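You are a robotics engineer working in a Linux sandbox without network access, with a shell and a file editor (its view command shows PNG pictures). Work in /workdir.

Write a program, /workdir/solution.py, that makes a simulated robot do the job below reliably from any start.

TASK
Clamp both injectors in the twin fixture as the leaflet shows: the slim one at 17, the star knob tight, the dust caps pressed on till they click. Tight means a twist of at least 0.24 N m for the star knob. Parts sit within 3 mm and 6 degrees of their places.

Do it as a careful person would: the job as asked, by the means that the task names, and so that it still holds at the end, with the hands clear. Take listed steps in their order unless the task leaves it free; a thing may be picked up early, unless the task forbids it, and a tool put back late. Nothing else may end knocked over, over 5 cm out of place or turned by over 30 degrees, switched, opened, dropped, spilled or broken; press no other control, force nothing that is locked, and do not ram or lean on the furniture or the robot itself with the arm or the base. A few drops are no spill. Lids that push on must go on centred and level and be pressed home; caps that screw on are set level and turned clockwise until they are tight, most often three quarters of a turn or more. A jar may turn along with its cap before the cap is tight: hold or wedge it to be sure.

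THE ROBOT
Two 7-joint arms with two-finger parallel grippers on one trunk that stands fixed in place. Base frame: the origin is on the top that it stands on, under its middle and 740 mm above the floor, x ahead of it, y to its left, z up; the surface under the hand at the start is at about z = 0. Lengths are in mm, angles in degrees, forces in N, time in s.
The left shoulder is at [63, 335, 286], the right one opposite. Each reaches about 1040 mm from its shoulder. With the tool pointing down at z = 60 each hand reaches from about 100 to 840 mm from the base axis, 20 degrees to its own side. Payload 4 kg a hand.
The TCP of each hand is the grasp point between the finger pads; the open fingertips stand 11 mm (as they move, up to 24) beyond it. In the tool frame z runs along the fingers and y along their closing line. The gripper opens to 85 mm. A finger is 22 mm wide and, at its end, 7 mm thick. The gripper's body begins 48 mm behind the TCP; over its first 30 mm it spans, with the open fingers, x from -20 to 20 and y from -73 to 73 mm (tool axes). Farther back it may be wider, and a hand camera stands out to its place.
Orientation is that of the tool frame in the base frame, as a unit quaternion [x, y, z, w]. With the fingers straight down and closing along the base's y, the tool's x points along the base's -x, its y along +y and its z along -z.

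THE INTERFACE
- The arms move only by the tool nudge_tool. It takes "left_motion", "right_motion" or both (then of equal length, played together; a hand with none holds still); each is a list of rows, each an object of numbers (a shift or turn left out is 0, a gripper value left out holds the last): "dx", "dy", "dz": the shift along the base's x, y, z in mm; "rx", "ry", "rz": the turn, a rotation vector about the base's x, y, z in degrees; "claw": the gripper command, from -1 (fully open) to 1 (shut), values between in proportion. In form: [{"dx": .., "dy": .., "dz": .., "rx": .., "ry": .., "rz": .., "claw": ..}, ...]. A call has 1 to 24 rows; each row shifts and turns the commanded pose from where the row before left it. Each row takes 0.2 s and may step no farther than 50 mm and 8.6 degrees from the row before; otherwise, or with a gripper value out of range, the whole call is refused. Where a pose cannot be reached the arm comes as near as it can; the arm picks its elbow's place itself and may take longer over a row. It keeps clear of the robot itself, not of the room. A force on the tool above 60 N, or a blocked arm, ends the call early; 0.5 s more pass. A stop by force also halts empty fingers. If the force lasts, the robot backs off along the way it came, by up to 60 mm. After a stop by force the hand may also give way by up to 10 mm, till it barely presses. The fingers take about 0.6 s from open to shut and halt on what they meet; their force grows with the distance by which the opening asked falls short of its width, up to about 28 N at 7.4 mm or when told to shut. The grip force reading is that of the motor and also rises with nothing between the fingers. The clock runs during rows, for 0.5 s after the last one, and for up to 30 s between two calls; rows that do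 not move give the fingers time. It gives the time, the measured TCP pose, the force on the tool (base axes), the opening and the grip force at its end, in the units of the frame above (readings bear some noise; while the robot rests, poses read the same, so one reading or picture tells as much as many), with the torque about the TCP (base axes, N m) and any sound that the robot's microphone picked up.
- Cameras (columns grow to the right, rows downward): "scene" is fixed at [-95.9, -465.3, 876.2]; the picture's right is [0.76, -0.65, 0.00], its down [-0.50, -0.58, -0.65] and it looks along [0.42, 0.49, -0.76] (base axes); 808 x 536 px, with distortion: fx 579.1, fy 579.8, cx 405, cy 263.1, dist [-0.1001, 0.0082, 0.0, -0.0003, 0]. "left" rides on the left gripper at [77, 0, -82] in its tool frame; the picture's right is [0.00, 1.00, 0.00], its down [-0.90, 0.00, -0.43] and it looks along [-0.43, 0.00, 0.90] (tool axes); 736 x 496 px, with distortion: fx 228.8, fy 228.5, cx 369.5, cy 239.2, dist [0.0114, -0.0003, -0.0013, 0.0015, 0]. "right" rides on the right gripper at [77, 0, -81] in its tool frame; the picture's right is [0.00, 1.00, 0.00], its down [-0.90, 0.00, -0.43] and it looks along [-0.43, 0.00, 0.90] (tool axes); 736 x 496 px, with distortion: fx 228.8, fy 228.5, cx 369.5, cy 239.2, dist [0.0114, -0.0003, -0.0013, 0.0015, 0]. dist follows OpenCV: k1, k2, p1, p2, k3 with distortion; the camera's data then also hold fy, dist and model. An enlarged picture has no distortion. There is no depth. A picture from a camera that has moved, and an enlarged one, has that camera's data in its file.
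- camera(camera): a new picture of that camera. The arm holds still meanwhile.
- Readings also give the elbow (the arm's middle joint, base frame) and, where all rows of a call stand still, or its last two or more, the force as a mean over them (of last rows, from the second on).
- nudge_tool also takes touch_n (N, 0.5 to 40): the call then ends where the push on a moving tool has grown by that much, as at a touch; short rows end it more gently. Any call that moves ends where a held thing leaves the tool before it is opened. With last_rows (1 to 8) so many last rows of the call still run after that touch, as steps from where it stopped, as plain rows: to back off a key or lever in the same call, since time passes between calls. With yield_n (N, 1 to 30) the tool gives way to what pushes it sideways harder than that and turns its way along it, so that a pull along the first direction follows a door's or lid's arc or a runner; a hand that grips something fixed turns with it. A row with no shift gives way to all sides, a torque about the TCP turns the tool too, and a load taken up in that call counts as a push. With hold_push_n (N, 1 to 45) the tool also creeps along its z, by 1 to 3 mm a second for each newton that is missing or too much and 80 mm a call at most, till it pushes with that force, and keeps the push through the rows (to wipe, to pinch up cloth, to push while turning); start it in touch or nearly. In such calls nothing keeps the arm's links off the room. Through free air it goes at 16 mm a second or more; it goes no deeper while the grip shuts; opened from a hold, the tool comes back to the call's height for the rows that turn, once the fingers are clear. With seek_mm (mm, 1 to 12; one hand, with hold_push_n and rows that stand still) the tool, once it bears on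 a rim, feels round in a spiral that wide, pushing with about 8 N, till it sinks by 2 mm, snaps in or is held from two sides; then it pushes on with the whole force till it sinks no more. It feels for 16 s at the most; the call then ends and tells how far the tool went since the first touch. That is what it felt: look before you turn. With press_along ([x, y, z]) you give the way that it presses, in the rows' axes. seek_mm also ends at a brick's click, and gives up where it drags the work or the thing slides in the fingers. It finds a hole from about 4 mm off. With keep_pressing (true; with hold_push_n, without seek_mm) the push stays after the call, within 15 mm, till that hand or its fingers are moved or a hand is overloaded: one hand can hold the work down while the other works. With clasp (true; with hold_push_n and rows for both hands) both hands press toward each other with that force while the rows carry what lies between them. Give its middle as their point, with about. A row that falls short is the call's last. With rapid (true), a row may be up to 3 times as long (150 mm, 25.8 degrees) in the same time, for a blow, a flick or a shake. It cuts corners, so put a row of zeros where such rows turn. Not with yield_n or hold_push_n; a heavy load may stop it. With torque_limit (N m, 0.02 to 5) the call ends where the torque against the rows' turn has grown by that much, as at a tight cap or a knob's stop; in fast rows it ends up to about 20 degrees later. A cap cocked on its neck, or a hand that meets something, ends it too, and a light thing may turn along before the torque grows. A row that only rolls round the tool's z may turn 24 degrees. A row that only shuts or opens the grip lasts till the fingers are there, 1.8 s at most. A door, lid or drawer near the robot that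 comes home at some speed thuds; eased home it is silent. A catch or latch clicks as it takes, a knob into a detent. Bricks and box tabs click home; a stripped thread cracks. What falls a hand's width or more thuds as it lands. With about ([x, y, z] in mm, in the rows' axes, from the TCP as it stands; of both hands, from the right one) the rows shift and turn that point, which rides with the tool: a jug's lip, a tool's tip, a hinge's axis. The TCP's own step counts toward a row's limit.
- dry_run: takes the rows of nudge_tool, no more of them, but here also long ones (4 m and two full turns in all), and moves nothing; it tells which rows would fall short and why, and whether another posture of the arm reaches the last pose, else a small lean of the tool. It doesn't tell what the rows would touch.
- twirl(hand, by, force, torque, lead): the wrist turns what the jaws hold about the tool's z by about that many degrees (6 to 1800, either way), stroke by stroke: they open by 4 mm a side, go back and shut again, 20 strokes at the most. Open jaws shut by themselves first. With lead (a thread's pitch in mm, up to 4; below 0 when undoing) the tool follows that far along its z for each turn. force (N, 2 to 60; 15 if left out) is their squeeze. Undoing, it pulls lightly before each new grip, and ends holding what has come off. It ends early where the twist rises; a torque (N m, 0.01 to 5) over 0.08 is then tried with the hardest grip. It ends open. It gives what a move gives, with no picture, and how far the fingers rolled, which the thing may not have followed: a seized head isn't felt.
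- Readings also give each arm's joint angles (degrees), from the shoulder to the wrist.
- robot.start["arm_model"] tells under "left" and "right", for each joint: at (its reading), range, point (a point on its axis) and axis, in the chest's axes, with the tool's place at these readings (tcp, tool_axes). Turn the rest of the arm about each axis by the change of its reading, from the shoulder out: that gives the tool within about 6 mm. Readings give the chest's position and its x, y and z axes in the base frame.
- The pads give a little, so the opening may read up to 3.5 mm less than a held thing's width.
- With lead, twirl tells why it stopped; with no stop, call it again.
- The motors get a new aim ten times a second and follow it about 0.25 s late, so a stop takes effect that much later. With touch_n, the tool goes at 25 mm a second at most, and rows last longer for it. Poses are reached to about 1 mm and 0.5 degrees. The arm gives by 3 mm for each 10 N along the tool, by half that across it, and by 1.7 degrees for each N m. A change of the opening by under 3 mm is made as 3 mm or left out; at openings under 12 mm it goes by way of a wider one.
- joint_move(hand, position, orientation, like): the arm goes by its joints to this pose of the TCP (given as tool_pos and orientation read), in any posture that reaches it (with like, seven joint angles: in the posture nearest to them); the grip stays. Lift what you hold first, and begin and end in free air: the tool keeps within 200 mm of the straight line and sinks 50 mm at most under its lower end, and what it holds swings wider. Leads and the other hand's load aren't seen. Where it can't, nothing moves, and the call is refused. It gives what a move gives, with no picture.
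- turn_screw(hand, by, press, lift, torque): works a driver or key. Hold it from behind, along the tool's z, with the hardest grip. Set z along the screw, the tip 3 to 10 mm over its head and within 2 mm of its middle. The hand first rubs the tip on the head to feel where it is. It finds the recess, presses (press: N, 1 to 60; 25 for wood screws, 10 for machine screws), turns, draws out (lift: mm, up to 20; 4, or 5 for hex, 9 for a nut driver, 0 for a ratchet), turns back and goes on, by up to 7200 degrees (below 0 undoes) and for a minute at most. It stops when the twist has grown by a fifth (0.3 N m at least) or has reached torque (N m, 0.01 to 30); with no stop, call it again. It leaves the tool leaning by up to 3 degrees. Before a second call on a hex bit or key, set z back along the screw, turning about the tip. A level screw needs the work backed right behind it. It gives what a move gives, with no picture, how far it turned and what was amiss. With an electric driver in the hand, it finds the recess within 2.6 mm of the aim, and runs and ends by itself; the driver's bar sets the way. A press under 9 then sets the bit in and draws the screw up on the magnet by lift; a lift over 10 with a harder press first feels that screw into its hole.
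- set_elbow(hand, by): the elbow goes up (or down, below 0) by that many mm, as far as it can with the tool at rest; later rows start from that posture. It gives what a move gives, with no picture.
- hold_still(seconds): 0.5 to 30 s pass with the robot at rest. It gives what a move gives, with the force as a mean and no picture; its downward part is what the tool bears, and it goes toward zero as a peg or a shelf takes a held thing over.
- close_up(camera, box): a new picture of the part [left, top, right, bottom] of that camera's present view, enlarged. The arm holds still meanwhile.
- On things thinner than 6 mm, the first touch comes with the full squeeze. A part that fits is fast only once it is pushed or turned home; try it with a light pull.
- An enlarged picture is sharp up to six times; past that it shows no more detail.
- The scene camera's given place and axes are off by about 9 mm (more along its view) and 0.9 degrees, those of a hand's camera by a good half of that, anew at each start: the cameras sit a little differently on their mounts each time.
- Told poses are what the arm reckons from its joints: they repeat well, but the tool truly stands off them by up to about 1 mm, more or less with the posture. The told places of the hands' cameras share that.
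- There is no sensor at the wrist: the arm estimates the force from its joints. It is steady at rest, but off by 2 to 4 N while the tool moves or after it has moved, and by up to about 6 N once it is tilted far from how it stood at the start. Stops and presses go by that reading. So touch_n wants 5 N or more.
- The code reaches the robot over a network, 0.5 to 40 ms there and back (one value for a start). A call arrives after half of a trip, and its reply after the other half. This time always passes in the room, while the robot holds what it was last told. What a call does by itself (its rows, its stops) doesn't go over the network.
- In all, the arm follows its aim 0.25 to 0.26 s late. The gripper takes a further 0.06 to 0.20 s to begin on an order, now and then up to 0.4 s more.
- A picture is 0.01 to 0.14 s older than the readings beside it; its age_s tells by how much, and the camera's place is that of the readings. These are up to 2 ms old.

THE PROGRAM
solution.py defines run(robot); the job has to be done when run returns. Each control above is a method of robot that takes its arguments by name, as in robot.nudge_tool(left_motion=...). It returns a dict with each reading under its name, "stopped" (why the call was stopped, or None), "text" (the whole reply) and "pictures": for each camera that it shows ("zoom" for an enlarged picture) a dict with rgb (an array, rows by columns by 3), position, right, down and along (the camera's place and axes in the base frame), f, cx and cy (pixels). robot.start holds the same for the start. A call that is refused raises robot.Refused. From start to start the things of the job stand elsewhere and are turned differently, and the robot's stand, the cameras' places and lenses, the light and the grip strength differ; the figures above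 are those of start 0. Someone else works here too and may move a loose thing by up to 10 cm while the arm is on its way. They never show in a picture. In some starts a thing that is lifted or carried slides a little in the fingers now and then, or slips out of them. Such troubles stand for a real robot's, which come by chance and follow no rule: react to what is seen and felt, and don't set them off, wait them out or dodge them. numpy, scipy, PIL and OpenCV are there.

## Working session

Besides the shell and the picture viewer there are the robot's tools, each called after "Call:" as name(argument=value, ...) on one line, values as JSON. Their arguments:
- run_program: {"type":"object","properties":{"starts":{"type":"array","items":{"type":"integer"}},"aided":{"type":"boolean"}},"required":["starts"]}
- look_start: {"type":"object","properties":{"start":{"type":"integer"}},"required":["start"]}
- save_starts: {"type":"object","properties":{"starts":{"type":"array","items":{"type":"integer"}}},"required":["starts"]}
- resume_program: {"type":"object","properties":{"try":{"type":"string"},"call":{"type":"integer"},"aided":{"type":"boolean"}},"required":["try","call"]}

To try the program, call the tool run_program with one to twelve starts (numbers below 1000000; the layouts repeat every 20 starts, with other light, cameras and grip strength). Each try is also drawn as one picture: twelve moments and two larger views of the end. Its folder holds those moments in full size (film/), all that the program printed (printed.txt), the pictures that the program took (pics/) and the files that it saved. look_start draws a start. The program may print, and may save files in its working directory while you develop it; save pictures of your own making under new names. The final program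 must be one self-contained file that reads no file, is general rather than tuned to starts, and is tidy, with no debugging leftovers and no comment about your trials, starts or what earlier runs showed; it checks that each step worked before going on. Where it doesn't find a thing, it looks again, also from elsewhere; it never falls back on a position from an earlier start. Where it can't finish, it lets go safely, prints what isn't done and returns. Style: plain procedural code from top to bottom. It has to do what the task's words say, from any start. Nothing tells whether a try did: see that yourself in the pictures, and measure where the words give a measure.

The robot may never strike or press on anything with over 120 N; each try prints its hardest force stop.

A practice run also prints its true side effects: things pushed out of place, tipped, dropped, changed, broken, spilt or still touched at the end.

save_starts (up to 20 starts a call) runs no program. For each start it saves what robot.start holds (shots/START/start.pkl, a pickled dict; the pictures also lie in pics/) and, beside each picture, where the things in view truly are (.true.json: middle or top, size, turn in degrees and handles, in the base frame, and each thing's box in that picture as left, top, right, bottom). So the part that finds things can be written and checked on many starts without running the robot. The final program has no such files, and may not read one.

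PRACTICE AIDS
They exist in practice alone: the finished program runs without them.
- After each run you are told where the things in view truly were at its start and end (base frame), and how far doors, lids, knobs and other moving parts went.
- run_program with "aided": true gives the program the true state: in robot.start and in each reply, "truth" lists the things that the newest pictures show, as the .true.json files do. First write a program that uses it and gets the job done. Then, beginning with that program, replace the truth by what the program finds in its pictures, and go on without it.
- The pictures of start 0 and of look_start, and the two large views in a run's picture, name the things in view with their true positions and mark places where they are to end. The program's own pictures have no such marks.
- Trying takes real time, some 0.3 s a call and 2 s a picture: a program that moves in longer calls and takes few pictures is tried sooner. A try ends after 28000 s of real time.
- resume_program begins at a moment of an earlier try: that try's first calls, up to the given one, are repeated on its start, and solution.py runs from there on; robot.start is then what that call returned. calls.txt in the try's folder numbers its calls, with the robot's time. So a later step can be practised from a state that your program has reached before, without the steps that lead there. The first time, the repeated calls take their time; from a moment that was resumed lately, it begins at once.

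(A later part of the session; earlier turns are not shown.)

View /workdir/pics/m1.png

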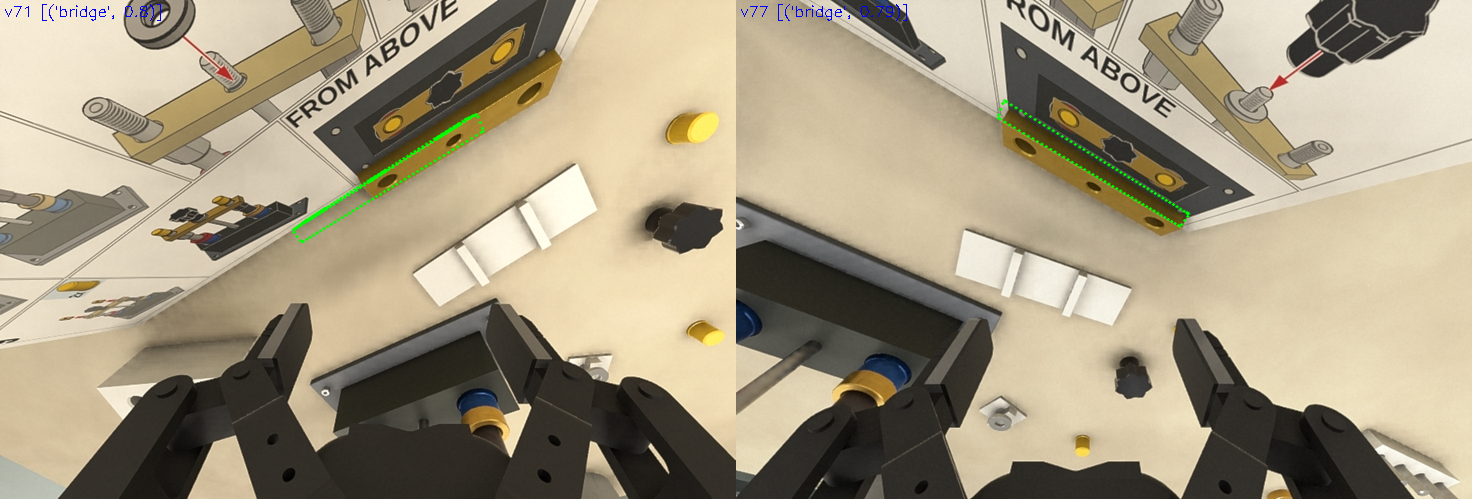

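```bash
cd /workdir; ls; ls dev dev/src; wc -l dev/src/*; cat dev/build.py
```

```text
dev
pics
runs
shots
solution.py
start0
dev:
ba.py
build.py
col.pkl
drop.py
ed.py
exphead.py
explib.py
fx.pkl
hooks.py
lg.sh
mlib.py
mont.py
sm.py
src
src_v1
src_v2
sview.py
t1.py
t10.py
t11.py
t2.py
t3.py
t3b.py
t4.py
t5.py
t6.py
t7.py
t8.py
t9.py
tri.py
vf.py
vt.py

dev/src:
a_shapes.py
b_fit.py
c_find.py
d_arm.py
e_look.py
f_parts.py
g_measure.py
h_plan.py
i_work.py
z_run.py
  227 dev/src/a_shapes.py
  183 dev/src/b_fit.py
  128 dev/src/c_find.py
  265 dev/src/d_arm.py
  159 dev/src/e_look.py
  120 dev/src/f_parts.py
  290 dev/src/g_measure.py
  216 dev/src/h_plan.py
  260 dev/src/i_work.py
   43 dev/src/z_run.py
 1891 total
import glob,sys,ast,base64,pickle,zlib
src=''.join(open(f).read() for f in sorted(glob.glob('/workdir/dev/src/[a-z]_*.py')))
args=sys.argv[1:]
if 'final' not in args:
    src+=open('/workdir/dev/hooks.py').read()
    if args and args[0]=='resume':
        run,call=args[1:3]; args=args[3:]
        blob=base64.b64encode(zlib.compress(open('/workdir/runs/%s/state_c%s.pkl'%(run,call),'rb').read())).decode()
        src+='''
import base64 as _b64, zlib as _zl
def _restore(robot):
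    st, kind, place = _pk.loads(_zl.decompress(_b64.b64decode(%r)))
    job = dict(_FRESH, robot=_Spy(robot), now=robot.start); job.update(st); _D['job'] = job; _D['t0'] = _time.time(); _D['calls'] = %s
    return job, list(STEPS[STEPS.index((kind, place)):])
def run(robot):
    job, left = _restore(robot)
    work_through(job, left)
    stand_clear(job); print('left', left, job['now']['left_joint angles'], job['now']['right_joint angles'])
'''%(blob,call)
    for f in args: src+='\n'+open(f).read()
ast.parse(src); open('/workdir/solution.py','w').write(src); print(len(src.split('\n')),'lines')
```

```bash
cd /workdir; cat dev/src/a_shapes.py dev/src/b_fit.py
```

```text
"""Clamps two injectors in the twin fixture, step by step as its leaflet shows.

The hand cameras are first calibrated on the fixture. Each part is then found by
its colour, measured by fitting its outline, carried over, measured again in the
fingers, lowered until it touches, and checked in its seat.

Lengths are in mm and angles in degrees. A pose is a pair (position, rotation matrix).
"""
import functools
import itertools

import cv2
import numpy as np
from scipy import ndimage
from scipy.spatial.transform import Rotation

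# ---------------------------------------------------------------- geometry

UP = np.array([0.0, 0.0, 1.0])
LEVEL = np.eye(3)


def turn(x=0.0, y=0.0, z=0.0):
    """The rotation matrix of a rotation vector."""
    return Rotation.from_rotvec([x, y, z], degrees=True).as_matrix()


def turn_vector(rotation):
    return Rotation.from_matrix(rotation).as_rotvec(degrees=True)


def unit(vectors):
    return vectors / np.maximum(np.linalg.norm(vectors, axis=-1, keepdims=True), 1e-9)


def heading(vector):
    return np.degrees(np.arctan2(vector[1], vector[0]))


def angle_between(a, b):
    return np.degrees(np.arccos(np.clip(unit(a) @ unit(b), -1, 1)))


def turn_onto(a, b):
    """The shortest turn that brings one direction onto another."""
    return turn(*(unit(np.cross(a, b)) * angle_between(a, b)))


def standing(x, y, z=0.0, yaw=0.0):
    return np.array([x, y, z], float), turn(z=yaw)


def compose(outer, inner):
    return outer[0] + outer[1] @ inner[0], outer[1] @ inner[1]


def inverse(pose):
    return -pose[1].T @ pose[0], pose[1].T


def shifted(pose, shift):
    return pose[0] + shift, pose[1]


def lean_of(pose, yaw=None):
    """How far a pose's z axis leans from upright: in all, or with a sign toward a yaw."""
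    if yaw is None:
        return angle_between(pose[1][:, 2], UP)
    return np.degrees(np.arctan2(pose[1][:, 2] @ turn(z=yaw)[:, 0], pose[1][2, 2]))


def to_world(pose, points):
    return points @ pose[1].T + pose[0]


def to_local(pose, points):
    return (points - pose[0]) @ pose[1]


# ---------------------------------------------------------------- shapes
# A shape holds samples along its sharp edges (point and direction), the round walls
# whose outline depends on the view, and the solids that can hide an edge.

def join(*shapes):
    return {key: [item for shape in shapes for item in shape.get(key, [])]
            for key in ("edges", "walls", "lathes", "boxes", "bores")}


def placed(shape, x, z):
    """A shape moved along x and z within its frame."""
    return {"edges": [(e[0] + x, e[1], e[2] + z, *e[3:]) for e in shape["edges"]],
            "walls": [(w[0] + x, w[1], w[2], w[3] + z, w[4] + z) for w in shape["walls"]],
            "lathes": [(l[0] + x, l[1], l[2] + (0, z), l[3] + (0, z)) for l in shape["lathes"]],
            "boxes": [(low + (x, 0, z), high + (x, 0, z)) for low, high in shape["boxes"]],
            "bores": [(middle + x, radius) for middle, radius in shape["bores"]]}


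def circle(radius, z, x=0.0, y=0.0):
    angles = np.linspace(0, 2 * np.pi, int(np.clip(radius * 4, 16, 56)), endpoint=False)
    cos, sin = np.cos(angles), np.sin(angles)
    return {"edges": [(x + radius * c, y + radius * s, z, -s, c, 0) for c, s in zip(cos, sin)]}


def segment(start, end, spacing):
    start, end = np.array(start, float), np.array(end, float)
    count = max(1, int(np.linalg.norm(end - start) / spacing))
    return {"edges": [(*(start + (end - start) * (i + 0.5) / count), *unit(end - start)) for i in range(count)]}


def polygon(corners, z, spacing):
    return join(*[segment((*a, z), (*b, z), spacing) for a, b in zip(corners, np.roll(corners, -1, 0))])


def lathe(outer, inner=((0, 0),), x=0.0, y=0.0, smooth=()):
    """A turned solid from its outer and inner (radius, z) profiles, both from the bottom up."""
    rims = [circle(r, z, x, y) for r, z in (*outer, *inner) if r > 0 and (r, z) not in smooth]
    walls = [(x, y, a[0], a[1], b[1]) for a, b in zip(outer, outer[1:]) if a[0] == b[0] and b[1] - a[1] > 2]
    return join(*rims, {"walls": walls, "lathes": [(x, y, np.array(outer, float), np.array(inner, float))]})


def solid(low, high):
    return {"boxes": [(np.array(low, float), np.array(high, float))]}


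def block(length, width, bottom, top, x=0.0, spacing=4.0):
    corners = np.array([(1, 1), (-1, 1), (-1, -1), (1, -1)]) * (length / 2, width / 2) + (x, 0)
    return join(polygon(corners, top, spacing), polygon(corners, bottom, spacing),
                *[segment((*c, bottom), (*c, top), spacing) for c in corners],
                solid((*corners[2], bottom), (*corners[0], top)))


def bore(radius, x, *heights):
    """An upright hole through a shape's boxes, with its rims at the given heights."""
    return join(*[circle(radius, z, x) for z in heights], {"bores": [(x, radius)]})


def star(radii, z):
    angles = np.arange(7 * len(radii)) * 2 * np.pi / (7 * len(radii))
    return polygon(np.c_[np.cos(angles), np.sin(angles)] * np.tile(radii, 7)[:, None], z, 1.6)


def sleeve(inner):
    return lathe([(12, 0), (13, 1), (13, 20), (17.5, 20), (17.5, 31.3), (16.9, 32)],
                 [(inner, 0), (inner, 30.5), (inner + 1.45, 32)])


def injector(body):
    return lathe([(1.5, 0), (3.5, 2.5), (3.5, 18), (body, 18.5), (body, 44), (body, 70), (11.5, 71.5), (11.5, 86),
                  (10.4, 87.2), (6.9, 87.2), (6.9, 103.5), (6.9, 119.2), (6.2, 120)], [(0, 118), (2.9, 120)],
                 smooth=[(1.5, 0), (3.5, 18), (body, 70), (11.5, 86), (6.9, 119.2)])


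BORE_OFFSET = 52.0
STUD = lathe([(5, 58), (5, 149), (4, 150)])
FIXTURE = join(block(220, 100, 0.8, 7.2, spacing=6), block(164, 56, 8, 58), STUD,
               bore(17.75, BORE_OFFSET, 58), bore(17.75, -BORE_OFFSET, 58))
RACK = block(124, 48, 0, 52)
PERCH = join(block(44, 36, 0, 4, spacing=3), block(12, 34, 4, 12, spacing=3))
REST = join(block(150, 44, 0, 5), solid((24, -22, 5), (34, 22, 14)), solid((-34, -22, 5), (-24, 22, 14)))
LEAFLET = join(segment((-210, 0, 1), (210, 0, 1), 6), segment((-210, 0, 6), (-210, 148, 263), 6),
               segment((210, 0, 6), (210, 148, 263), 6),
               *[solid((-210, low * 0.577, low), (210, 193, high))
                 for low, high in itertools.pairwise([*range(0, 60, 6), *range(60, 271, 15)])])
LOBES = np.array([19.5, 17.15, 15.3, 17.15])
SHAPES = {
    "chamber": lathe([(15, 0), (16, 1), (16, 47), (15, 47), (15, 50), (16, 50), (16, 59.3), (15.4, 60)],
                     [(6, 0), (6, 29), (13.2, 29), (13.2, 59), (14.2, 60)], smooth=[(15, 47), (15, 50), (13.2, 29)]),
    "ring": lathe([(11.9, 0), (12.9, 1), (12.9, 9), (11.9, 10)], [(5.7, 0), (4.15, 1.5), (4.15, 8.5), (5.7, 10)]),
    "narrow sleeve": sleeve(8.8),
    "wide sleeve": sleeve(10.8),
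    "slim injector": injector(8.5),
    "thick injector": injector(10.5),
    "bridge": join(block(136, 28, 0, 10, spacing=3), bore(6.4, 0, 0, 10), *[bore(8.5, x, 0, 10) for x in (52.3, -52.3)]),
    "washer": lathe([(13, 0), (13, 3.5), (12.55, 4)], [(5.45, 0.5), (5.45, 3.4), (6.05, 4)]),
    "knob": join(star(LOBES, 16), star(LOBES, 29), star(LOBES - 0.9, 30),
                 lathe([(11, 0), (11, 16), (15, 16), (15, 30)], [(5.5, 0), (5.5, 14), (0, 14)],
                       smooth=[(11, 16), (15, 16), (15, 30), (5.5, 14)])),
    "cap": lathe([(10.1, 0), (10.1, 1.5), (9.2, 1.5), (9.2, 14.7), (8.1, 16)], [(7.2, 0), (7.2, 14), (0, 14)]),
}
SHAPES.update(fixture=FIXTURE, leaflet=LEAFLET, rack=RACK, perch=PERCH, rest=REST)
TRUNK = join(lathe([(47, 0), (47, 100)]), solid((-72, -27, 85), (72, 27, 135)), lathe([(22, 0), (22, 900)]),
             *[lathe([(48, 0), (48, 400)], x=60, y=y) for y in (330, -330)])
CAMERA_BODY = solid((60, -17, -120), (101, 17, -78))
WALL = join(solid((0, -900, 0), (300, 900, 900)))


def is_inside(shape, points, skin=0.15):
    """Which of the points, given in the shape's frame, lie within its solids."""
    inside = np.zeros(points.shape[:-1], bool)
    for low, high in shape["boxes"]:
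        inside |= ((points > low + skin) & (points < high - skin)).all(-1)
    for x, radius in shape["bores"]:
        inside &= np.hypot(points[..., 0] - x, points[..., 1]) > radius + skin
    for x, y, outer, inner in shape["lathes"]:
        radius, z = np.hypot(points[..., 0] - x, points[..., 1] - y), points[..., 2]
        inside |= ((z > outer[0, 1] + skin) & (z < outer[-1, 1] - skin)
                   & (radius < np.interp(z, outer[:, 1], outer[:, 0]) - skin)
                   & (radius > np.interp(z, inner[:, 1], inner[:, 0]) + skin))
    return inside


def solid_corners(shape):
    """The corner points of each convex piece of a shape."""
    pieces = [np.array(list(itertools.product(*zip(low, high)))) for low, high in shape["boxes"]]
    for x, y, outer, _ in shape["lathes"]:
        for ends in zip(outer, outer[1:]):
            pieces.append(np.array([edge[:3] for radius, z in ends for edge in circle(radius, z, x, y)["edges"]]))
    return pieces


def fingertip(width):
    """How far the fingertips stand beyond the TCP at an opening."""
    return 11 + 13 * (np.sqrt(57.1 ** 2 - (width / 2 - 4.9) ** 2) - 43) / 13.9


def gripper(width):
    """The hand as boxes in the tool frame."""
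    tip, half = fingertip(width), width / 2
    boxes = [solid((-20, -42, -80), (20, 42, -48)), solid((-37, -42, -170), (37, 42, -76)),
             solid((-55, -15, -125), (-30, 15, -78)),
             solid((38, -46, -165), (80, 46, -140)), solid((-46, -46, -350), (46, 46, -170))]
    for near, far, thick, back, front in ((half, half + 7, 11, tip - 6, tip), (half, half + 14, 11, tip - 38, tip - 6),
                                          (10 + 0.35 * half, max(half + 33, 48), 19.5, -80, tip - 34)):
        boxes += [solid((-thick, near, back), (thick, far, front)), solid((-thick, -far, back), (thick, -near, front))]
    return join(*boxes)


# ---------------------------------------------------------------- fitting shapes to pictures
# A view holds a picture, its camera's pose and lens, and the hand that shows in it.

def project(view, points):
    local = to_local(view["camera"], points)
    return local[..., :2] / np.maximum(local[..., 2:], 1.0) * view["f"] + view["centre"]


def in_frame(view, pixels, margin=2.0):
    size = np.array(view["rgb"].shape[1::-1])
    return ((pixels > margin) & (pixels < size - 1 - margin)).all(-1)


def sample(image, pixels):
    flat = pixels.reshape(-1, pixels.shape[-2], 2).astype(np.float32)
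    values = cv2.remap(image, flat, None, cv2.INTER_LINEAR, borderMode=cv2.BORDER_REPLICATE)
    return values.reshape(pixels.shape[:-1] + image.shape[2:])


def scale_at(view, point):
    """Pixels for each mm near a point."""
    return view["f"] / np.linalg.norm(point - view["camera"][0])


def hand_depth(view, tool, width):
    """For every fourth pixel, how far from the camera the hand's own parts block the view."""
    rows, columns = np.mgrid[0:view["rgb"].shape[0] + 4:4, 0:view["rgb"].shape[1] + 4:4]
    eye, axes = compose(inverse(tool), view["camera"])
    rays = unit(np.dstack([columns - view["centre"][0], rows - view["centre"][1], 0 * rows + view["f"]])) @ axes.T
    depth = np.full(rows.shape, np.inf)
    for low, high in gripper(width)["boxes"]:
        bounds = np.array([low - eye, high - eye])[:, None, None] / (rays + 1e-12)
        enter, leave = bounds.min(0).max(-1), bounds.max(0).min(-1)
        depth = np.where((enter > 0) & (enter < leave), np.minimum(depth, enter), depth)
    return depth


def is_seen(view, points, screens=()):
    """Which points lie in the picture with neither the hand nor one of the screens in front."""
    eye, pixels = view["camera"][0], project(view, points)
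    cells = np.clip(np.round(pixels / 4), 0, np.array(view["depth"].shape[::-1]) - 1).astype(int)
    seen = in_frame(view, pixels) & (np.linalg.norm(points - eye, axis=-1) < view["depth"][cells[..., 1], cells[..., 0]])
    for shape, pose in screens:
        rays = points[:, None] + unit(eye - points)[:, None] * np.geomspace(0.7, 200, 64)[:, None]
        seen &= ~is_inside(shape, to_local(pose, rays)).any(1)
    return seen


def outline(view, shape, pose, screens=()):
    """The edge samples of a shape that the view can show, in the shape's frame."""
    eye = to_local(pose, view["camera"][0])
    edges = list(shape["edges"])
    for x, y, radius, bottom, top in shape["walls"]:
        toward = np.arctan2(eye[1] - y, eye[0] - x)
        spread = np.arccos(radius / max(np.hypot(eye[0] - x, eye[1] - y), radius))
        for angle in (toward - spread, toward + spread):
            side = (x + radius * np.cos(angle), y + radius * np.sin(angle))
            edges += segment((*side, bottom), (*side, top), 2.5)["edges"]
    edges = np.array(edges)
    return edges[is_seen(view, to_world(pose, edges[:, :3]), [(shape, pose), *screens])]


def edge_pixels(view, edges, pose):
    """Where edge samples fall in a picture, and their normals there."""
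    pixels = project(view, to_world(pose, edges[:, :3]))
    along = unit(project(view, to_world(pose, edges[:, :3] + 0.1 * edges[:, 3:])) - pixels)
    return pixels, along[:, ::-1] * (1, -1)


def edge_field(view, blur):
    """For each pixel, the doubled angle of its edge as a vector of length 0 (flat) to 1 (clear)."""
    blur = round(max(blur, 0.7) * 2) / 2
    if blur not in view["fields"]:
        smooth = cv2.GaussianBlur(view["log"], (0, 0), max(0.7, blur / 2))
        dy, dx = np.gradient(smooth, axis=(0, 1))
        xx, yy, xy = [cv2.GaussianBlur((a * b).sum(2), (0, 0), blur / 2) for a, b in ((dx, dx), (dy, dy), (dx, dy))]
        view["fields"][blur] = np.dstack([xx - yy, 2 * xy]) / (xx + yy + (0.035 / max(blur, 1.5)) ** 2)[..., None]
    return view["fields"][blur]


def match(view, edges, pose, shifts, blur):
    """How well the picture's edges run along the samples, summed, for each shift of the pose."""
    normals = edge_pixels(view, edges, pose)[1]
    doubled = np.c_[normals[:, 0] ** 2 - normals[:, 1] ** 2, 2 * normals[:, 0] * normals[:, 1]]
    pixels = project(view, to_world(pose, edges[:, :3]) + shifts[:, None])
    return (sample(edge_field(view, blur), pixels) * doubled).sum((1, 2))


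def agreement(views, shape, pose, screens=()):
    """The mean match of a shape's edges at a pose (1 at best, about 0 by chance) and their number."""
    total, count = 0.0, 0
    for view in views:
        edges = outline(view, shape, pose, screens)
        if len(edges):
            total += match(view, edges, pose, np.zeros((1, 3)), scale_at(view, pose[0]) * 0.25)[0]
            count += len(edges)
    return total / max(count, 20), count


def grid(spans, step, axes=LEVEL):
    """All shifts along three axes within their spans."""
    steps = [np.arange(-int(span / step), int(span / step) + 1) * step for span in spans]
    return np.array(list(itertools.product(*steps)), float) @ axes.T


def best_shift(views, shape, pose, shifts, step, screens=()):
    """The best match among the shifts of a pose, as (score, pose)."""
    total, count = np.zeros(len(shifts)), 0
    for view in views:
        edges = outline(view, shape, pose, screens)
        edges = edges[::1 + len(edges) // 160]
        if len(edges):
            total += match(view, edges, pose, shifts, scale_at(view, pose[0]) * step * 0.6)
            count += len(edges)
    return total.max() / max(count, 20), shifted(pose, shifts[total.argmax()] * (count > 0))


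def best_of(entries):
    return max(entries, key=lambda entry: entry[0])


def search(views, shape, poses, shifts, step, screens=()):
    """The best match among the given poses, each tried with all shifts."""
    return best_of([best_shift(views, shape, pose, shifts, step, screens) for pose in poses])[1]


def nearest_edges(view, pixels, normals, reach):
    """The strongest edge within reach along each normal, and whether there is one."""
    offsets = np.arange(-reach - 1.5, reach + 1.51, 0.5)
    across = pixels[:, None] + normals[:, None] * offsets[:, None]
    along = normals[:, None, ::-1] * (1, -1)
    profile = sum(sample(view["log"], across + k * along) for k in (-2, -1, 0, 1, 2)) / 5
    slope, offsets = np.linalg.norm(profile[:, 2:] - profile[:, :-2], axis=2), offsets[1:-1]
    index = np.argmax((slope * np.exp(-(offsets / reach) ** 2))[:, 1:-1], 1) + 1
    before, peak, after = [slope[np.arange(len(index)), index + k] for k in (-1, 0, 1)]
    fine = np.clip(0.25 * (before - after) / np.minimum(before - 2 * peak + after, -1e-6), -0.5, 0.5)
    found = (peak >= 0.97 * np.maximum(before, after)) & (peak > 0.015)
    return pixels + normals * (offsets[index] + fine)[:, None], found


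def solve(misfit, values, doubts, tolerance):
    """Robust least squares for values that are expected to be 0, give or take their doubts."""
    free = np.flatnonzero(doubts)
    values = values.copy()
    for _ in range(3):
        errors = misfit(values)
        slopes = np.array([(misfit(values + 1e-3 * np.eye(len(values))[i]) - errors) / 1e-3 for i in free])
        weights = 1 / (tolerance ** 2 + errors ** 2) / 8
        stiffness = 1 / doubts[free] ** 2
        values[free] -= np.linalg.solve((slopes * weights) @ slopes.T + np.diag(stiffness),
                                        slopes @ (weights * errors) + stiffness * values[free])
    return values


def adjusted(pose, values, axes=LEVEL):
    """A pose shifted along and turned about the given axes by six values."""
    return pose[0] + axes @ values[:3], turn(*(axes @ values[3:6])) @ pose[1]


def refine(views, shape, pose, doubts, reach, screens=(), axes=LEVEL):
    """Draws a shape onto the edges that lie within reach (mm) of its own."""
    values, doubts = np.zeros(6), np.array(doubts, float)
    for share in (1.0, 0.6, 0.35, 0.25):
        now, pairs = adjusted(pose, values, axes), []
        for view in views:
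            edges = outline(view, shape, now, screens)
            if len(edges):
                pixels, normals = edge_pixels(view, edges, now)
                span = max(1.5, reach * share * scale_at(view, pose[0]))
                targets, found = nearest_edges(view, pixels, normals, span)
                pairs.append((view, edges[found, :3], targets[found], normals[found] / span))
        if not pairs:
            break

        def misfit(trial):
            moved = adjusted(pose, trial, axes)
            return np.concatenate([((project(view, to_world(moved, points)) - targets) * normals).sum(1)
                                   for view, points, targets, normals in pairs])

        values = solve(misfit, values, doubts, 0.3)
    return adjusted(pose, values, axes)
```

```bash
cd /workdir; cat dev/src/c_find.py dev/src/d_arm.py
```

```text
# ---------------------------------------------------------------- finding things on the table

CELL = 3.0
TABLE = np.stack(np.meshgrid(np.arange(-90, 750, CELL), np.arange(-750, 750, CELL), 0.0, indexing="ij"), -1)[:, :, 0]


def table_colour(view):
    """The log colour of the bare table in a wide view, with its tint taken from where no channel is clipped."""
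    spots = grid((170, 480, 0), 10) + (290, 60, 0)
    colours = sample(view["rgb"].astype(np.float32), project(view, spots[is_seen(view, spots)]))
    green = np.log(colours[:, 1:2] + 8)
    tints = np.log(colours + 8) - green
    plain = (colours.max(1) < 248) & (abs(tints[:, 2] - np.median(tints[:, 2])) < 0.03)
    return np.median(green) + np.median(tints[plain] if plain.sum() > 20 else tints, 0)


def colour_mask(view, colour):
    """The pixels of a colour, judged against the table's."""
    if colour not in view["fields"]:
        smooth = cv2.GaussianBlur(view["rgb"].astype(np.float32), (0, 0), 0.7)
        level = np.log(smooth + 8) - view["table"]
        red, blue, light = level[..., 0] - level[..., 1], level[..., 2] - level[..., 1], level.max(2)
        red = np.where(smooth[..., 0] > 248, np.maximum(red, 0), red)
        hue, vivid = np.degrees(np.arctan2(blue, red)), np.hypot(red, blue)
        bare = (vivid < 0.055) & (light > -0.65)
        view["fields"].update({name: mask.astype(np.float32) for name, mask in {
            "blue": (vivid > 0.35) & (hue > 100) & (hue < 160),
            "red": (vivid > 0.35) & (hue > -14) & (hue < 25),
            "copper": (vivid > 0.17) & (hue > -50) & (hue < -15),
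            "yellow": (vivid > 0.22) & (hue > -112) & (hue < -55),
            "black": (vivid < 0.3) & (light < -0.55),
            "grey": (vivid < 0.25) & (blue > 0.05) & (light > -0.7),
            "bare": bare, "covered": ~bare}.items()})
    return view["fields"][colour]


def unexplained(view, colour, items):
    """The pixels of a colour that belong neither to the hand nor to one of the (shape, pose) items."""
    rows, columns = view["rgb"].shape[:2]
    known = np.isfinite(view["depth"]).astype(np.uint8).repeat(4, 0).repeat(4, 1)[2:rows + 2, 2:columns + 2].copy()
    for shape, pose in items:
        for corners in solid_corners(shape):
            corners = to_world(pose, corners)
            if to_local(view["camera"], corners)[:, 2].max() > 0:
                pixels = np.clip(project(view, corners), -20000, 20000).astype(np.int32)
                cv2.fillConvexPoly(known, cv2.convexHull(pixels), 1)
    return colour_mask(view, colour) * (cv2.dilate(known, np.ones((5, 5))) == 0)


def colour_map(views, colour, z):
    """For each cell of the table, the share of the views that show a colour at a height over it."""
    total, weight = np.zeros(TABLE.shape[:2]), np.full(TABLE.shape[:2], 1e-3)
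    points = TABLE + z * UP
    for view in views:
        steepness = unit(view["camera"][0] - points)[..., 2]
        trust = is_seen(view, points) * (steepness > 0.55) * steepness ** 3
        total += trust * sample(colour_mask(view, colour), project(view, points))
        weight += trust
    return (total / weight).astype(np.float32)


def patches(share, length, width, allowed, count):
    """The best places for a patch of a given size in a colour map, as (score, x, y, yaw)."""
    reach = int(length / 2 / CELL) + 6
    x, y = np.mgrid[-reach:reach + 1, -reach:reach + 1] * CELL
    yaws = np.arange(0, 180, np.clip(1200 / length, 3, 30)) if length > width else [0.0]
    scores = []
    for yaw in np.radians(yaws):
        along, across = x * np.cos(yaw) + y * np.sin(yaw), y * np.cos(yaw) - x * np.sin(yaw)
        beyond = np.hypot(np.maximum(abs(along) - (length - width) / 2, 0), across) - width / 2
        body, margin = beyond <= 0, (beyond > 4) & (beyond < 14)
        scores.append(cv2.filter2D(share, -1, body / body.sum() - margin / margin.sum()))
    best, found = np.max(scores, 0) * allowed, []
    while len(found) < count and best.max() > 0.15:
        cell = np.unravel_index(best.argmax(), best.shape)
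        found.append((best[cell], *TABLE[cell][:2], yaws[np.argmax([score[cell] for score in scores])]))
        best[np.linalg.norm(TABLE - TABLE[cell], axis=2) < max(width, length / 2)] = 0
    return found


def best_views(views, point, count=3):
    """The nearest views that show a point and its surroundings."""
    around = point + grid((15, 15, 0), 15)
    showing = [view for view in views if is_seen(view, around).mean() > 0.7]
    return sorted(showing, key=lambda view: np.linalg.norm(view["camera"][0] - point))[:count]


def candidates(views, shape, look, allowed, count, yaws=(0,), z=0.0):
    """Places where a standing shape may be, best first, as (score, pose)."""
    colour, height, length, width = look
    found = []
    for score, x, y, yaw in patches(colour_map(views, colour, height), length, width, allowed, count):
        near = best_views(views, np.array([x, y, height]))
        if near:
            span = 6 + length / 12
            pose = search(near, shape, [standing(x, y, z, yaw + extra) for extra in yaws], grid((span, span, 0), 2.5), 2.5)
            pose = refine(near, shape, pose, (3, 3, 0, 0, 0, 3 if len(yaws) > 1 else 0), 3)
            found.append((score + agreement(near, shape, pose)[0], pose))
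    return sorted(found, key=lambda entry: -entry[0])


def away_from(pose, length, width):
    """The table's cells outside a rectangle."""
    local = abs(to_local(pose, TABLE))
    return (local[..., 0] > length / 2) | (local[..., 1] > width / 2)


def find_fixture(views):
    for view in views:
        for score, pose in candidates([view], FIXTURE, ("black", 25, 200, 85), TABLE[..., 0] > 120, 2, (-4, -2, 0, 2, 4)):
            if score > 1.2:
                return pose
    return None


def find_leaflet(views, fixture):
    """The leaflet's pose, by its front edge, where the bare table behind the fixture ends."""
    covered, ahead = colour_map(views, "covered", 0), TABLE - fixture[0]
    border = np.roll(covered, -3, 0) * (1 - np.roll(covered, 3, 0))
    found = patches(border, 420, 18, (abs(ahead[..., 0] - 190) < 120) & (abs(ahead[..., 1]) < 300), 1)
    if not found:
        return None
    _, x, y, yaw = found[0]
    near = best_views(views, np.array([x, y, 0]))
    return search(near, LEAFLET, [standing(x, y, 0, yaw - 180 + extra) for extra in (-3, -1.5, 0, 1.5, 3)],
                  grid((9, 45, 0), 3), 3)


# ---------------------------------------------------------------- moving the arms

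SHOULDERS = {"left": np.array([60.0, 330.0, 286.0]), "right": np.array([60.0, -330.0, 286.0])}
UPPER_ARM, FOREARM, HAND_LENGTH = 421.0, 314.0, 309.5
DOWN = np.diag([-1.0, 1.0, -1.0])
FULLY_OPEN = 85.0


def pointing(yaw, tilt=0.0):
    """The tool pointing down. At yaw 0 its camera is on the robot's side; a tilt below 0 lowers the camera."""
    return turn(z=yaw) @ turn(y=tilt) @ DOWN


PARKED = {"left": (np.array([110.0, 640.0, 350.0]), pointing(250)),
          "right": (np.array([110.0, -640.0, 350.0]), pointing(110))}


def tool_pose(job, hand):
    return np.array(job["now"][hand + "_tool_pos"]), Rotation.from_quat(job["now"][hand + "_orientation"]).as_matrix()


def opening(job, hand):
    return job["now"][hand + "_width"]


def arm_coordinates(hand, pose):
    """A pose as the wrist's radius and bearing from the shoulder, the TCP's height, and the tool's angles."""
    wrist = pose[0] - HAND_LENGTH * pose[1][:, 2] - SHOULDERS[hand]
    yaw, tilt, roll = Rotation.from_matrix(pose[1] @ DOWN).as_euler("ZYX", degrees=True)
    return np.array([np.hypot(*wrist[:2]), heading(wrist), pose[0][2], (yaw - heading(wrist)) % 360, tilt, roll])


def arm_pose(hand, coordinates):
    radius, bearing, height, yaw, tilt, roll = coordinates
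    axes = turn(z=bearing + yaw) @ turn(y=tilt) @ turn(x=roll) @ DOWN
    position = SHOULDERS[hand] + radius * turn(z=bearing)[:, 0] + HAND_LENGTH * axes[:, 2]
    return np.array([position[0], position[1], height]), axes


def strain(hand, pose):
    """A cost that grows toward the arm's limits and is infinite beyond them."""
    stretch = np.linalg.norm(pose[0] - HAND_LENGTH * pose[1][:, 2] - SHOULDERS[hand])
    twist = abs(arm_coordinates(hand, pose)[3] - 180)
    if not 249 < stretch < 722 or twist > 156:
        return np.inf
    return 0.01 * stretch + 0.2 * max(0, 275 - stretch) + 0.2 * max(0, stretch - 640) + 0.3 * max(0, twist - 125)


def route(hand, start, goal):
    """Poses along a nearly straight way that keeps off the arm's own base and within the wrist's turn."""
    first, last = arm_coordinates(hand, start), arm_coordinates(hand, goal)
    sweep = min(abs(last[1] - first[1]), 150) / 180
    poses = []
    for share in np.linspace(0, 1, 81)[1:]:
        between = first + (last - first) * share
        chord = np.sinc(sweep) / ((1 - share) * np.sinc((1 - share) * sweep) / first[0]
                                  + share * np.sinc(share * sweep) / last[0])
        between[0] = max(chord, min(first[0], last[0], 300))
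        poses.append(arm_pose(hand, between))
    return poses


def straight(start, goal, step):
    shift, swing = goal[0] - start[0], turn_vector(goal[1] @ start[1].T)
    count = int(max(np.linalg.norm(shift) / step, np.linalg.norm(swing) / 8)) + 1
    return [(start[0] + shift * k / count, turn(*(swing * k / count)) @ start[1]) for k in range(1, count + 1)]


def thinned(start, poses, step, angle):
    """As few of the poses as keep each step within the limits."""
    kept = [start]
    for pose, following in zip(poses, poses[1:]):
        if (np.linalg.norm(following[0] - kept[-1][0]) > step
                or np.linalg.norm(turn_vector(following[1] @ kept[-1][1].T)) > angle):
            kept.append(pose)
    return kept[1:] + poses[-1:]


def motion_rows(start, poses):
    steps = [np.r_[b[0] - a[0], turn_vector(b[1] @ a[1].T)] for a, b in zip([start] + poses, poses)]
    return [dict(zip(("dx", "dy", "dz", "rx", "ry", "rz"), step.tolist())) for step in steps]


def follow(job, hand, poses, **options):
    """Moves through the poses and comes to rest. Tells whether nothing stopped the move."""
    rows = motion_rows(tool_pose(job, hand), poses) + [{}]
    for first in range(0, len(rows), 24):
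        job["now"] = job["robot"].nudge_tool(**{hand + "_motion": rows[first:first + 24]}, **options)
        job["heard"] += job["now"]["text"].partition("heard:")[2].partition("\n")[0]
        if job["now"]["stopped"]:
            return False
    return True


def glide(job, hand, goal, step=30.0, **options):
    return follow(job, hand, straight(tool_pose(job, hand), goal, step), **options)


def rise(job, hand, height, step=30.0):
    return glide(job, hand, shifted(tool_pose(job, hand), height * UP), step)


def settle(job, hand, goal):
    """Works off the small error that a move leaves."""
    for _ in range(3):
        if np.linalg.norm((tool_pose(job, hand)[0] - goal[0])[:2]) < 0.35 or not glide(job, hand, goal, 5):
            break


def set_opening(job, hand, width):
    claw = float(np.clip(1 - 2 * width / FULLY_OPEN, -1, 1))
    job["now"] = job["robot"].nudge_tool(**{hand + "_motion": [{"claw": claw}]})


def take_posture(job, hand, pose, swing=0.0):
    """Goes to a pose by the joints, with the elbow up and the wrist unwound, or swung outward from there."""
    radius, bearing, _, yaw, _, _ = arm_coordinates(hand, pose)
    lift = pose[0][2] + HAND_LENGTH - SHOULDERS[hand][2]
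    stretch, side = np.hypot(radius, lift), 1 if hand == "left" else -1
    elbow = np.degrees(np.arccos((stretch ** 2 - UPPER_ARM ** 2 - FOREARM ** 2) / (2 * UPPER_ARM * FOREARM)))
    shoulder = np.degrees(np.arctan2(radius, lift)
                          - np.arccos((stretch ** 2 + UPPER_ARM ** 2 - FOREARM ** 2) / (2 * UPPER_ARM * stretch)))
    like = np.array([-side * bearing, shoulder, 0, elbow, 0, 180 - shoulder - elbow - swing, side * (180 - yaw)])
    axes = turn(*(-swing * turn(z=bearing)[:, 1])) @ pose[1]
    position = pose[0] + HAND_LENGTH * (axes - pose[1])[:, 2]
    try:
        job["now"] = job["robot"].joint_move(hand=hand, position=position.tolist(), like=like.tolist(),
                                             orientation=Rotation.from_matrix(axes).as_quat().tolist())
    except job["robot"].Refused:
        return False
    return True


# ---------------------------------------------------------------- keeping clear of things

MARGINS = (1.0, 3.0, 6.0, 9.0, 15.0)
ROBOT = (TRUNK, standing(0, 0))


def table_cells(points):
    cells = np.round((points[..., :2] - TABLE[0, 0, :2]) / CELL).astype(int)
    return np.clip(cells, 0, np.array(TABLE.shape[:2]) - 1)


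def height_at(heights, points):
    cells = table_cells(points)
    return heights[cells[..., 0], cells[..., 1]]


def height_map(items):
    """The height of the given (shape, pose) items over each cell of the table."""
    heights = np.zeros(TABLE.shape[:2], np.float32)
    for shape, pose in items:
        for corners in solid_corners(shape):
            corners, layer = to_world(pose, corners), np.zeros_like(heights)
            hull = cv2.convexHull(table_cells(corners)[:, ::-1].astype(np.int32))
            heights = np.maximum(heights, cv2.fillConvexPoly(layer, hull, float(corners[:, 2].max())))
    return heights


def widened(heights, margin):
    size = 2 * int(round(margin / CELL)) + 1
    return cv2.dilate(heights, cv2.getStructuringElement(cv2.MORPH_ELLIPSE, (size, size)))


def items_of(job, *without):
    return [(SHAPES[thing["kind"]], thing["pose"]) for thing in job["things"]
            if not any(thing is other for other in without)]


def obstacle_maps(job, *without):
    """The heights of all that a hand must keep off, widened by each of the margins."""
    heights = np.maximum(height_map(items_of(job, *without) + [ROBOT, (WALL, job["wall"])]), job["clutter"])
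    return [widened(heights, margin) for margin in MARGINS]


@functools.lru_cache
def hand_points(*widths):
    """Points all over the hand at the given openings, in the tool frame."""
    points = []
    for low, high in join(CAMERA_BODY, *[gripper(width) for width in widths])["boxes"]:
        spacing = 5.0 if low[2] > -40 else 11.0
        lattice = np.array(list(itertools.product(
            *[np.linspace(a, b, int((b - a) / spacing) + 2) for a, b in zip(low, high)])))
        points.append(lattice[((lattice == low) | (lattice == high)).any(1)])
    return np.unique(np.concatenate(points), axis=0)


def room(maps, points, pose):
    """The widest of the margins that the hand keeps on its way down to a pose, or 0."""
    points = to_world(pose, points)
    cells, above_tips = tuple(table_cells(points).T), points[:, 2] - points[:, 2].min()
    free = [margin for margin, heights in zip(MARGINS, maps)
            if (points[:, 2] - np.minimum(margin + 3, above_tips / 4) > heights[cells]).all()]
    return max(free, default=0.0)


def way_across(job, hand, start, goal):
    """The poses of a way from over the start to over the goal that clears everything on the table."""
    held, points = job["held"], hand_points(round(opening(job, hand)))[::3]
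    if held:
        corners = np.concatenate(solid_corners(SHAPES[held["kind"]]))[::3]
        points = np.concatenate([points, to_world(held["in_hand"], corners)])
    heights = np.maximum(height_map(items_of(job, held)), job["clutter"])
    heights = np.maximum(widened(heights, 24), 35 if held else 110) + (35 if held and "injector" in held["kind"] else 22)
    corners = [start] + route(hand, start, goal)
    poses = [start] + [pose for a, b in zip(corners, corners[1:]) for pose in straight(a, b, 10)]
    levels = np.array([pose[0][2] + (height_at(heights, spots) - spots[:, 2]).max()
                       for pose in poses for spots in [to_world(pose, points)]])
    levels[[0, -1]] = np.maximum(levels[[0, -1]], (start[0][2], goal[0][2]))
    places = np.array([pose[0][:2] for pose in poses])
    apart = np.linalg.norm(places[:, None] - places, axis=2)
    levels = (levels - np.maximum(apart - 20, 0)).max(1)
    levels = np.minimum(np.maximum.accumulate(levels), np.maximum.accumulate(levels[::-1])[::-1])
    return [(np.r_[place, level], pose[1]) for place, level, pose in zip(places, levels, poses)]


def travel(job, hand, goal):
    """Goes up, across and down to a pose. Tells whether it got there."""
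    start = tool_pose(job, hand)
    way = way_across(job, hand, start, goal)
    across = thinned(way[0], [pose for a, b in zip(way, way[1:]) for pose in straight(a, b, 15)], 45, 8.3)
    poses = straight(start, way[0], 35) + way[:1] + across + way[-1:] + straight(way[-1], goal, 30)
    job["parked"].discard(hand)
    if not follow(job, hand, poses):
        return False
    error = compose(inverse(goal), tool_pose(job, hand))
    return np.linalg.norm(error[0]) < 6 and np.linalg.norm(turn_vector(error[1])) < 4


def can_visit(job, hand, goals):
    """Asks the robot whether the hand can travel to each of the poses in turn."""
    start, poses = tool_pose(job, hand), []
    for goal in goals:
        way = way_across(job, hand, poses[-1] if poses else start, goal)
        poses += [way[int(index)] for index in np.linspace(0, len(way) - 1, 10)] + [goal]
    try:
        return "fall short" not in job["robot"].dry_run(**{hand + "_motion": motion_rows(start, poses)})["text"]
    except job["robot"].Refused:
        return False


def is_flipped(job, hand):
    return job["now"][hand + "_joint angles"][5] < 0


def park(job, hand):
    """Takes a hand aside and sets its arm in order. A flipped wrist comes back by way of the stretched hand."""
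    if hand in job["parked"]:
        return
    arrived = travel(job, hand, PARKED[hand])
    if not arrived:
        rise(job, hand, max(0.0, PARKED[hand][0][2] - tool_pose(job, hand)[0][2]))
    if not arrived or is_flipped(job, hand) or abs(job["now"][hand + "_joint angles"][2]) > 40:
        if not take_posture(job, hand, PARKED[hand]):
            take_posture(job, hand, PARKED[hand], swing=60)
            take_posture(job, hand, PARKED[hand])
    job["parked"].add(hand)


def make_way_for(job, hand):
    """Parks the other hand, and this one too if its wrist has flipped."""
    park(job, "right" if hand == "left" else "left")
    if is_flipped(job, hand):
        park(job, hand)
```

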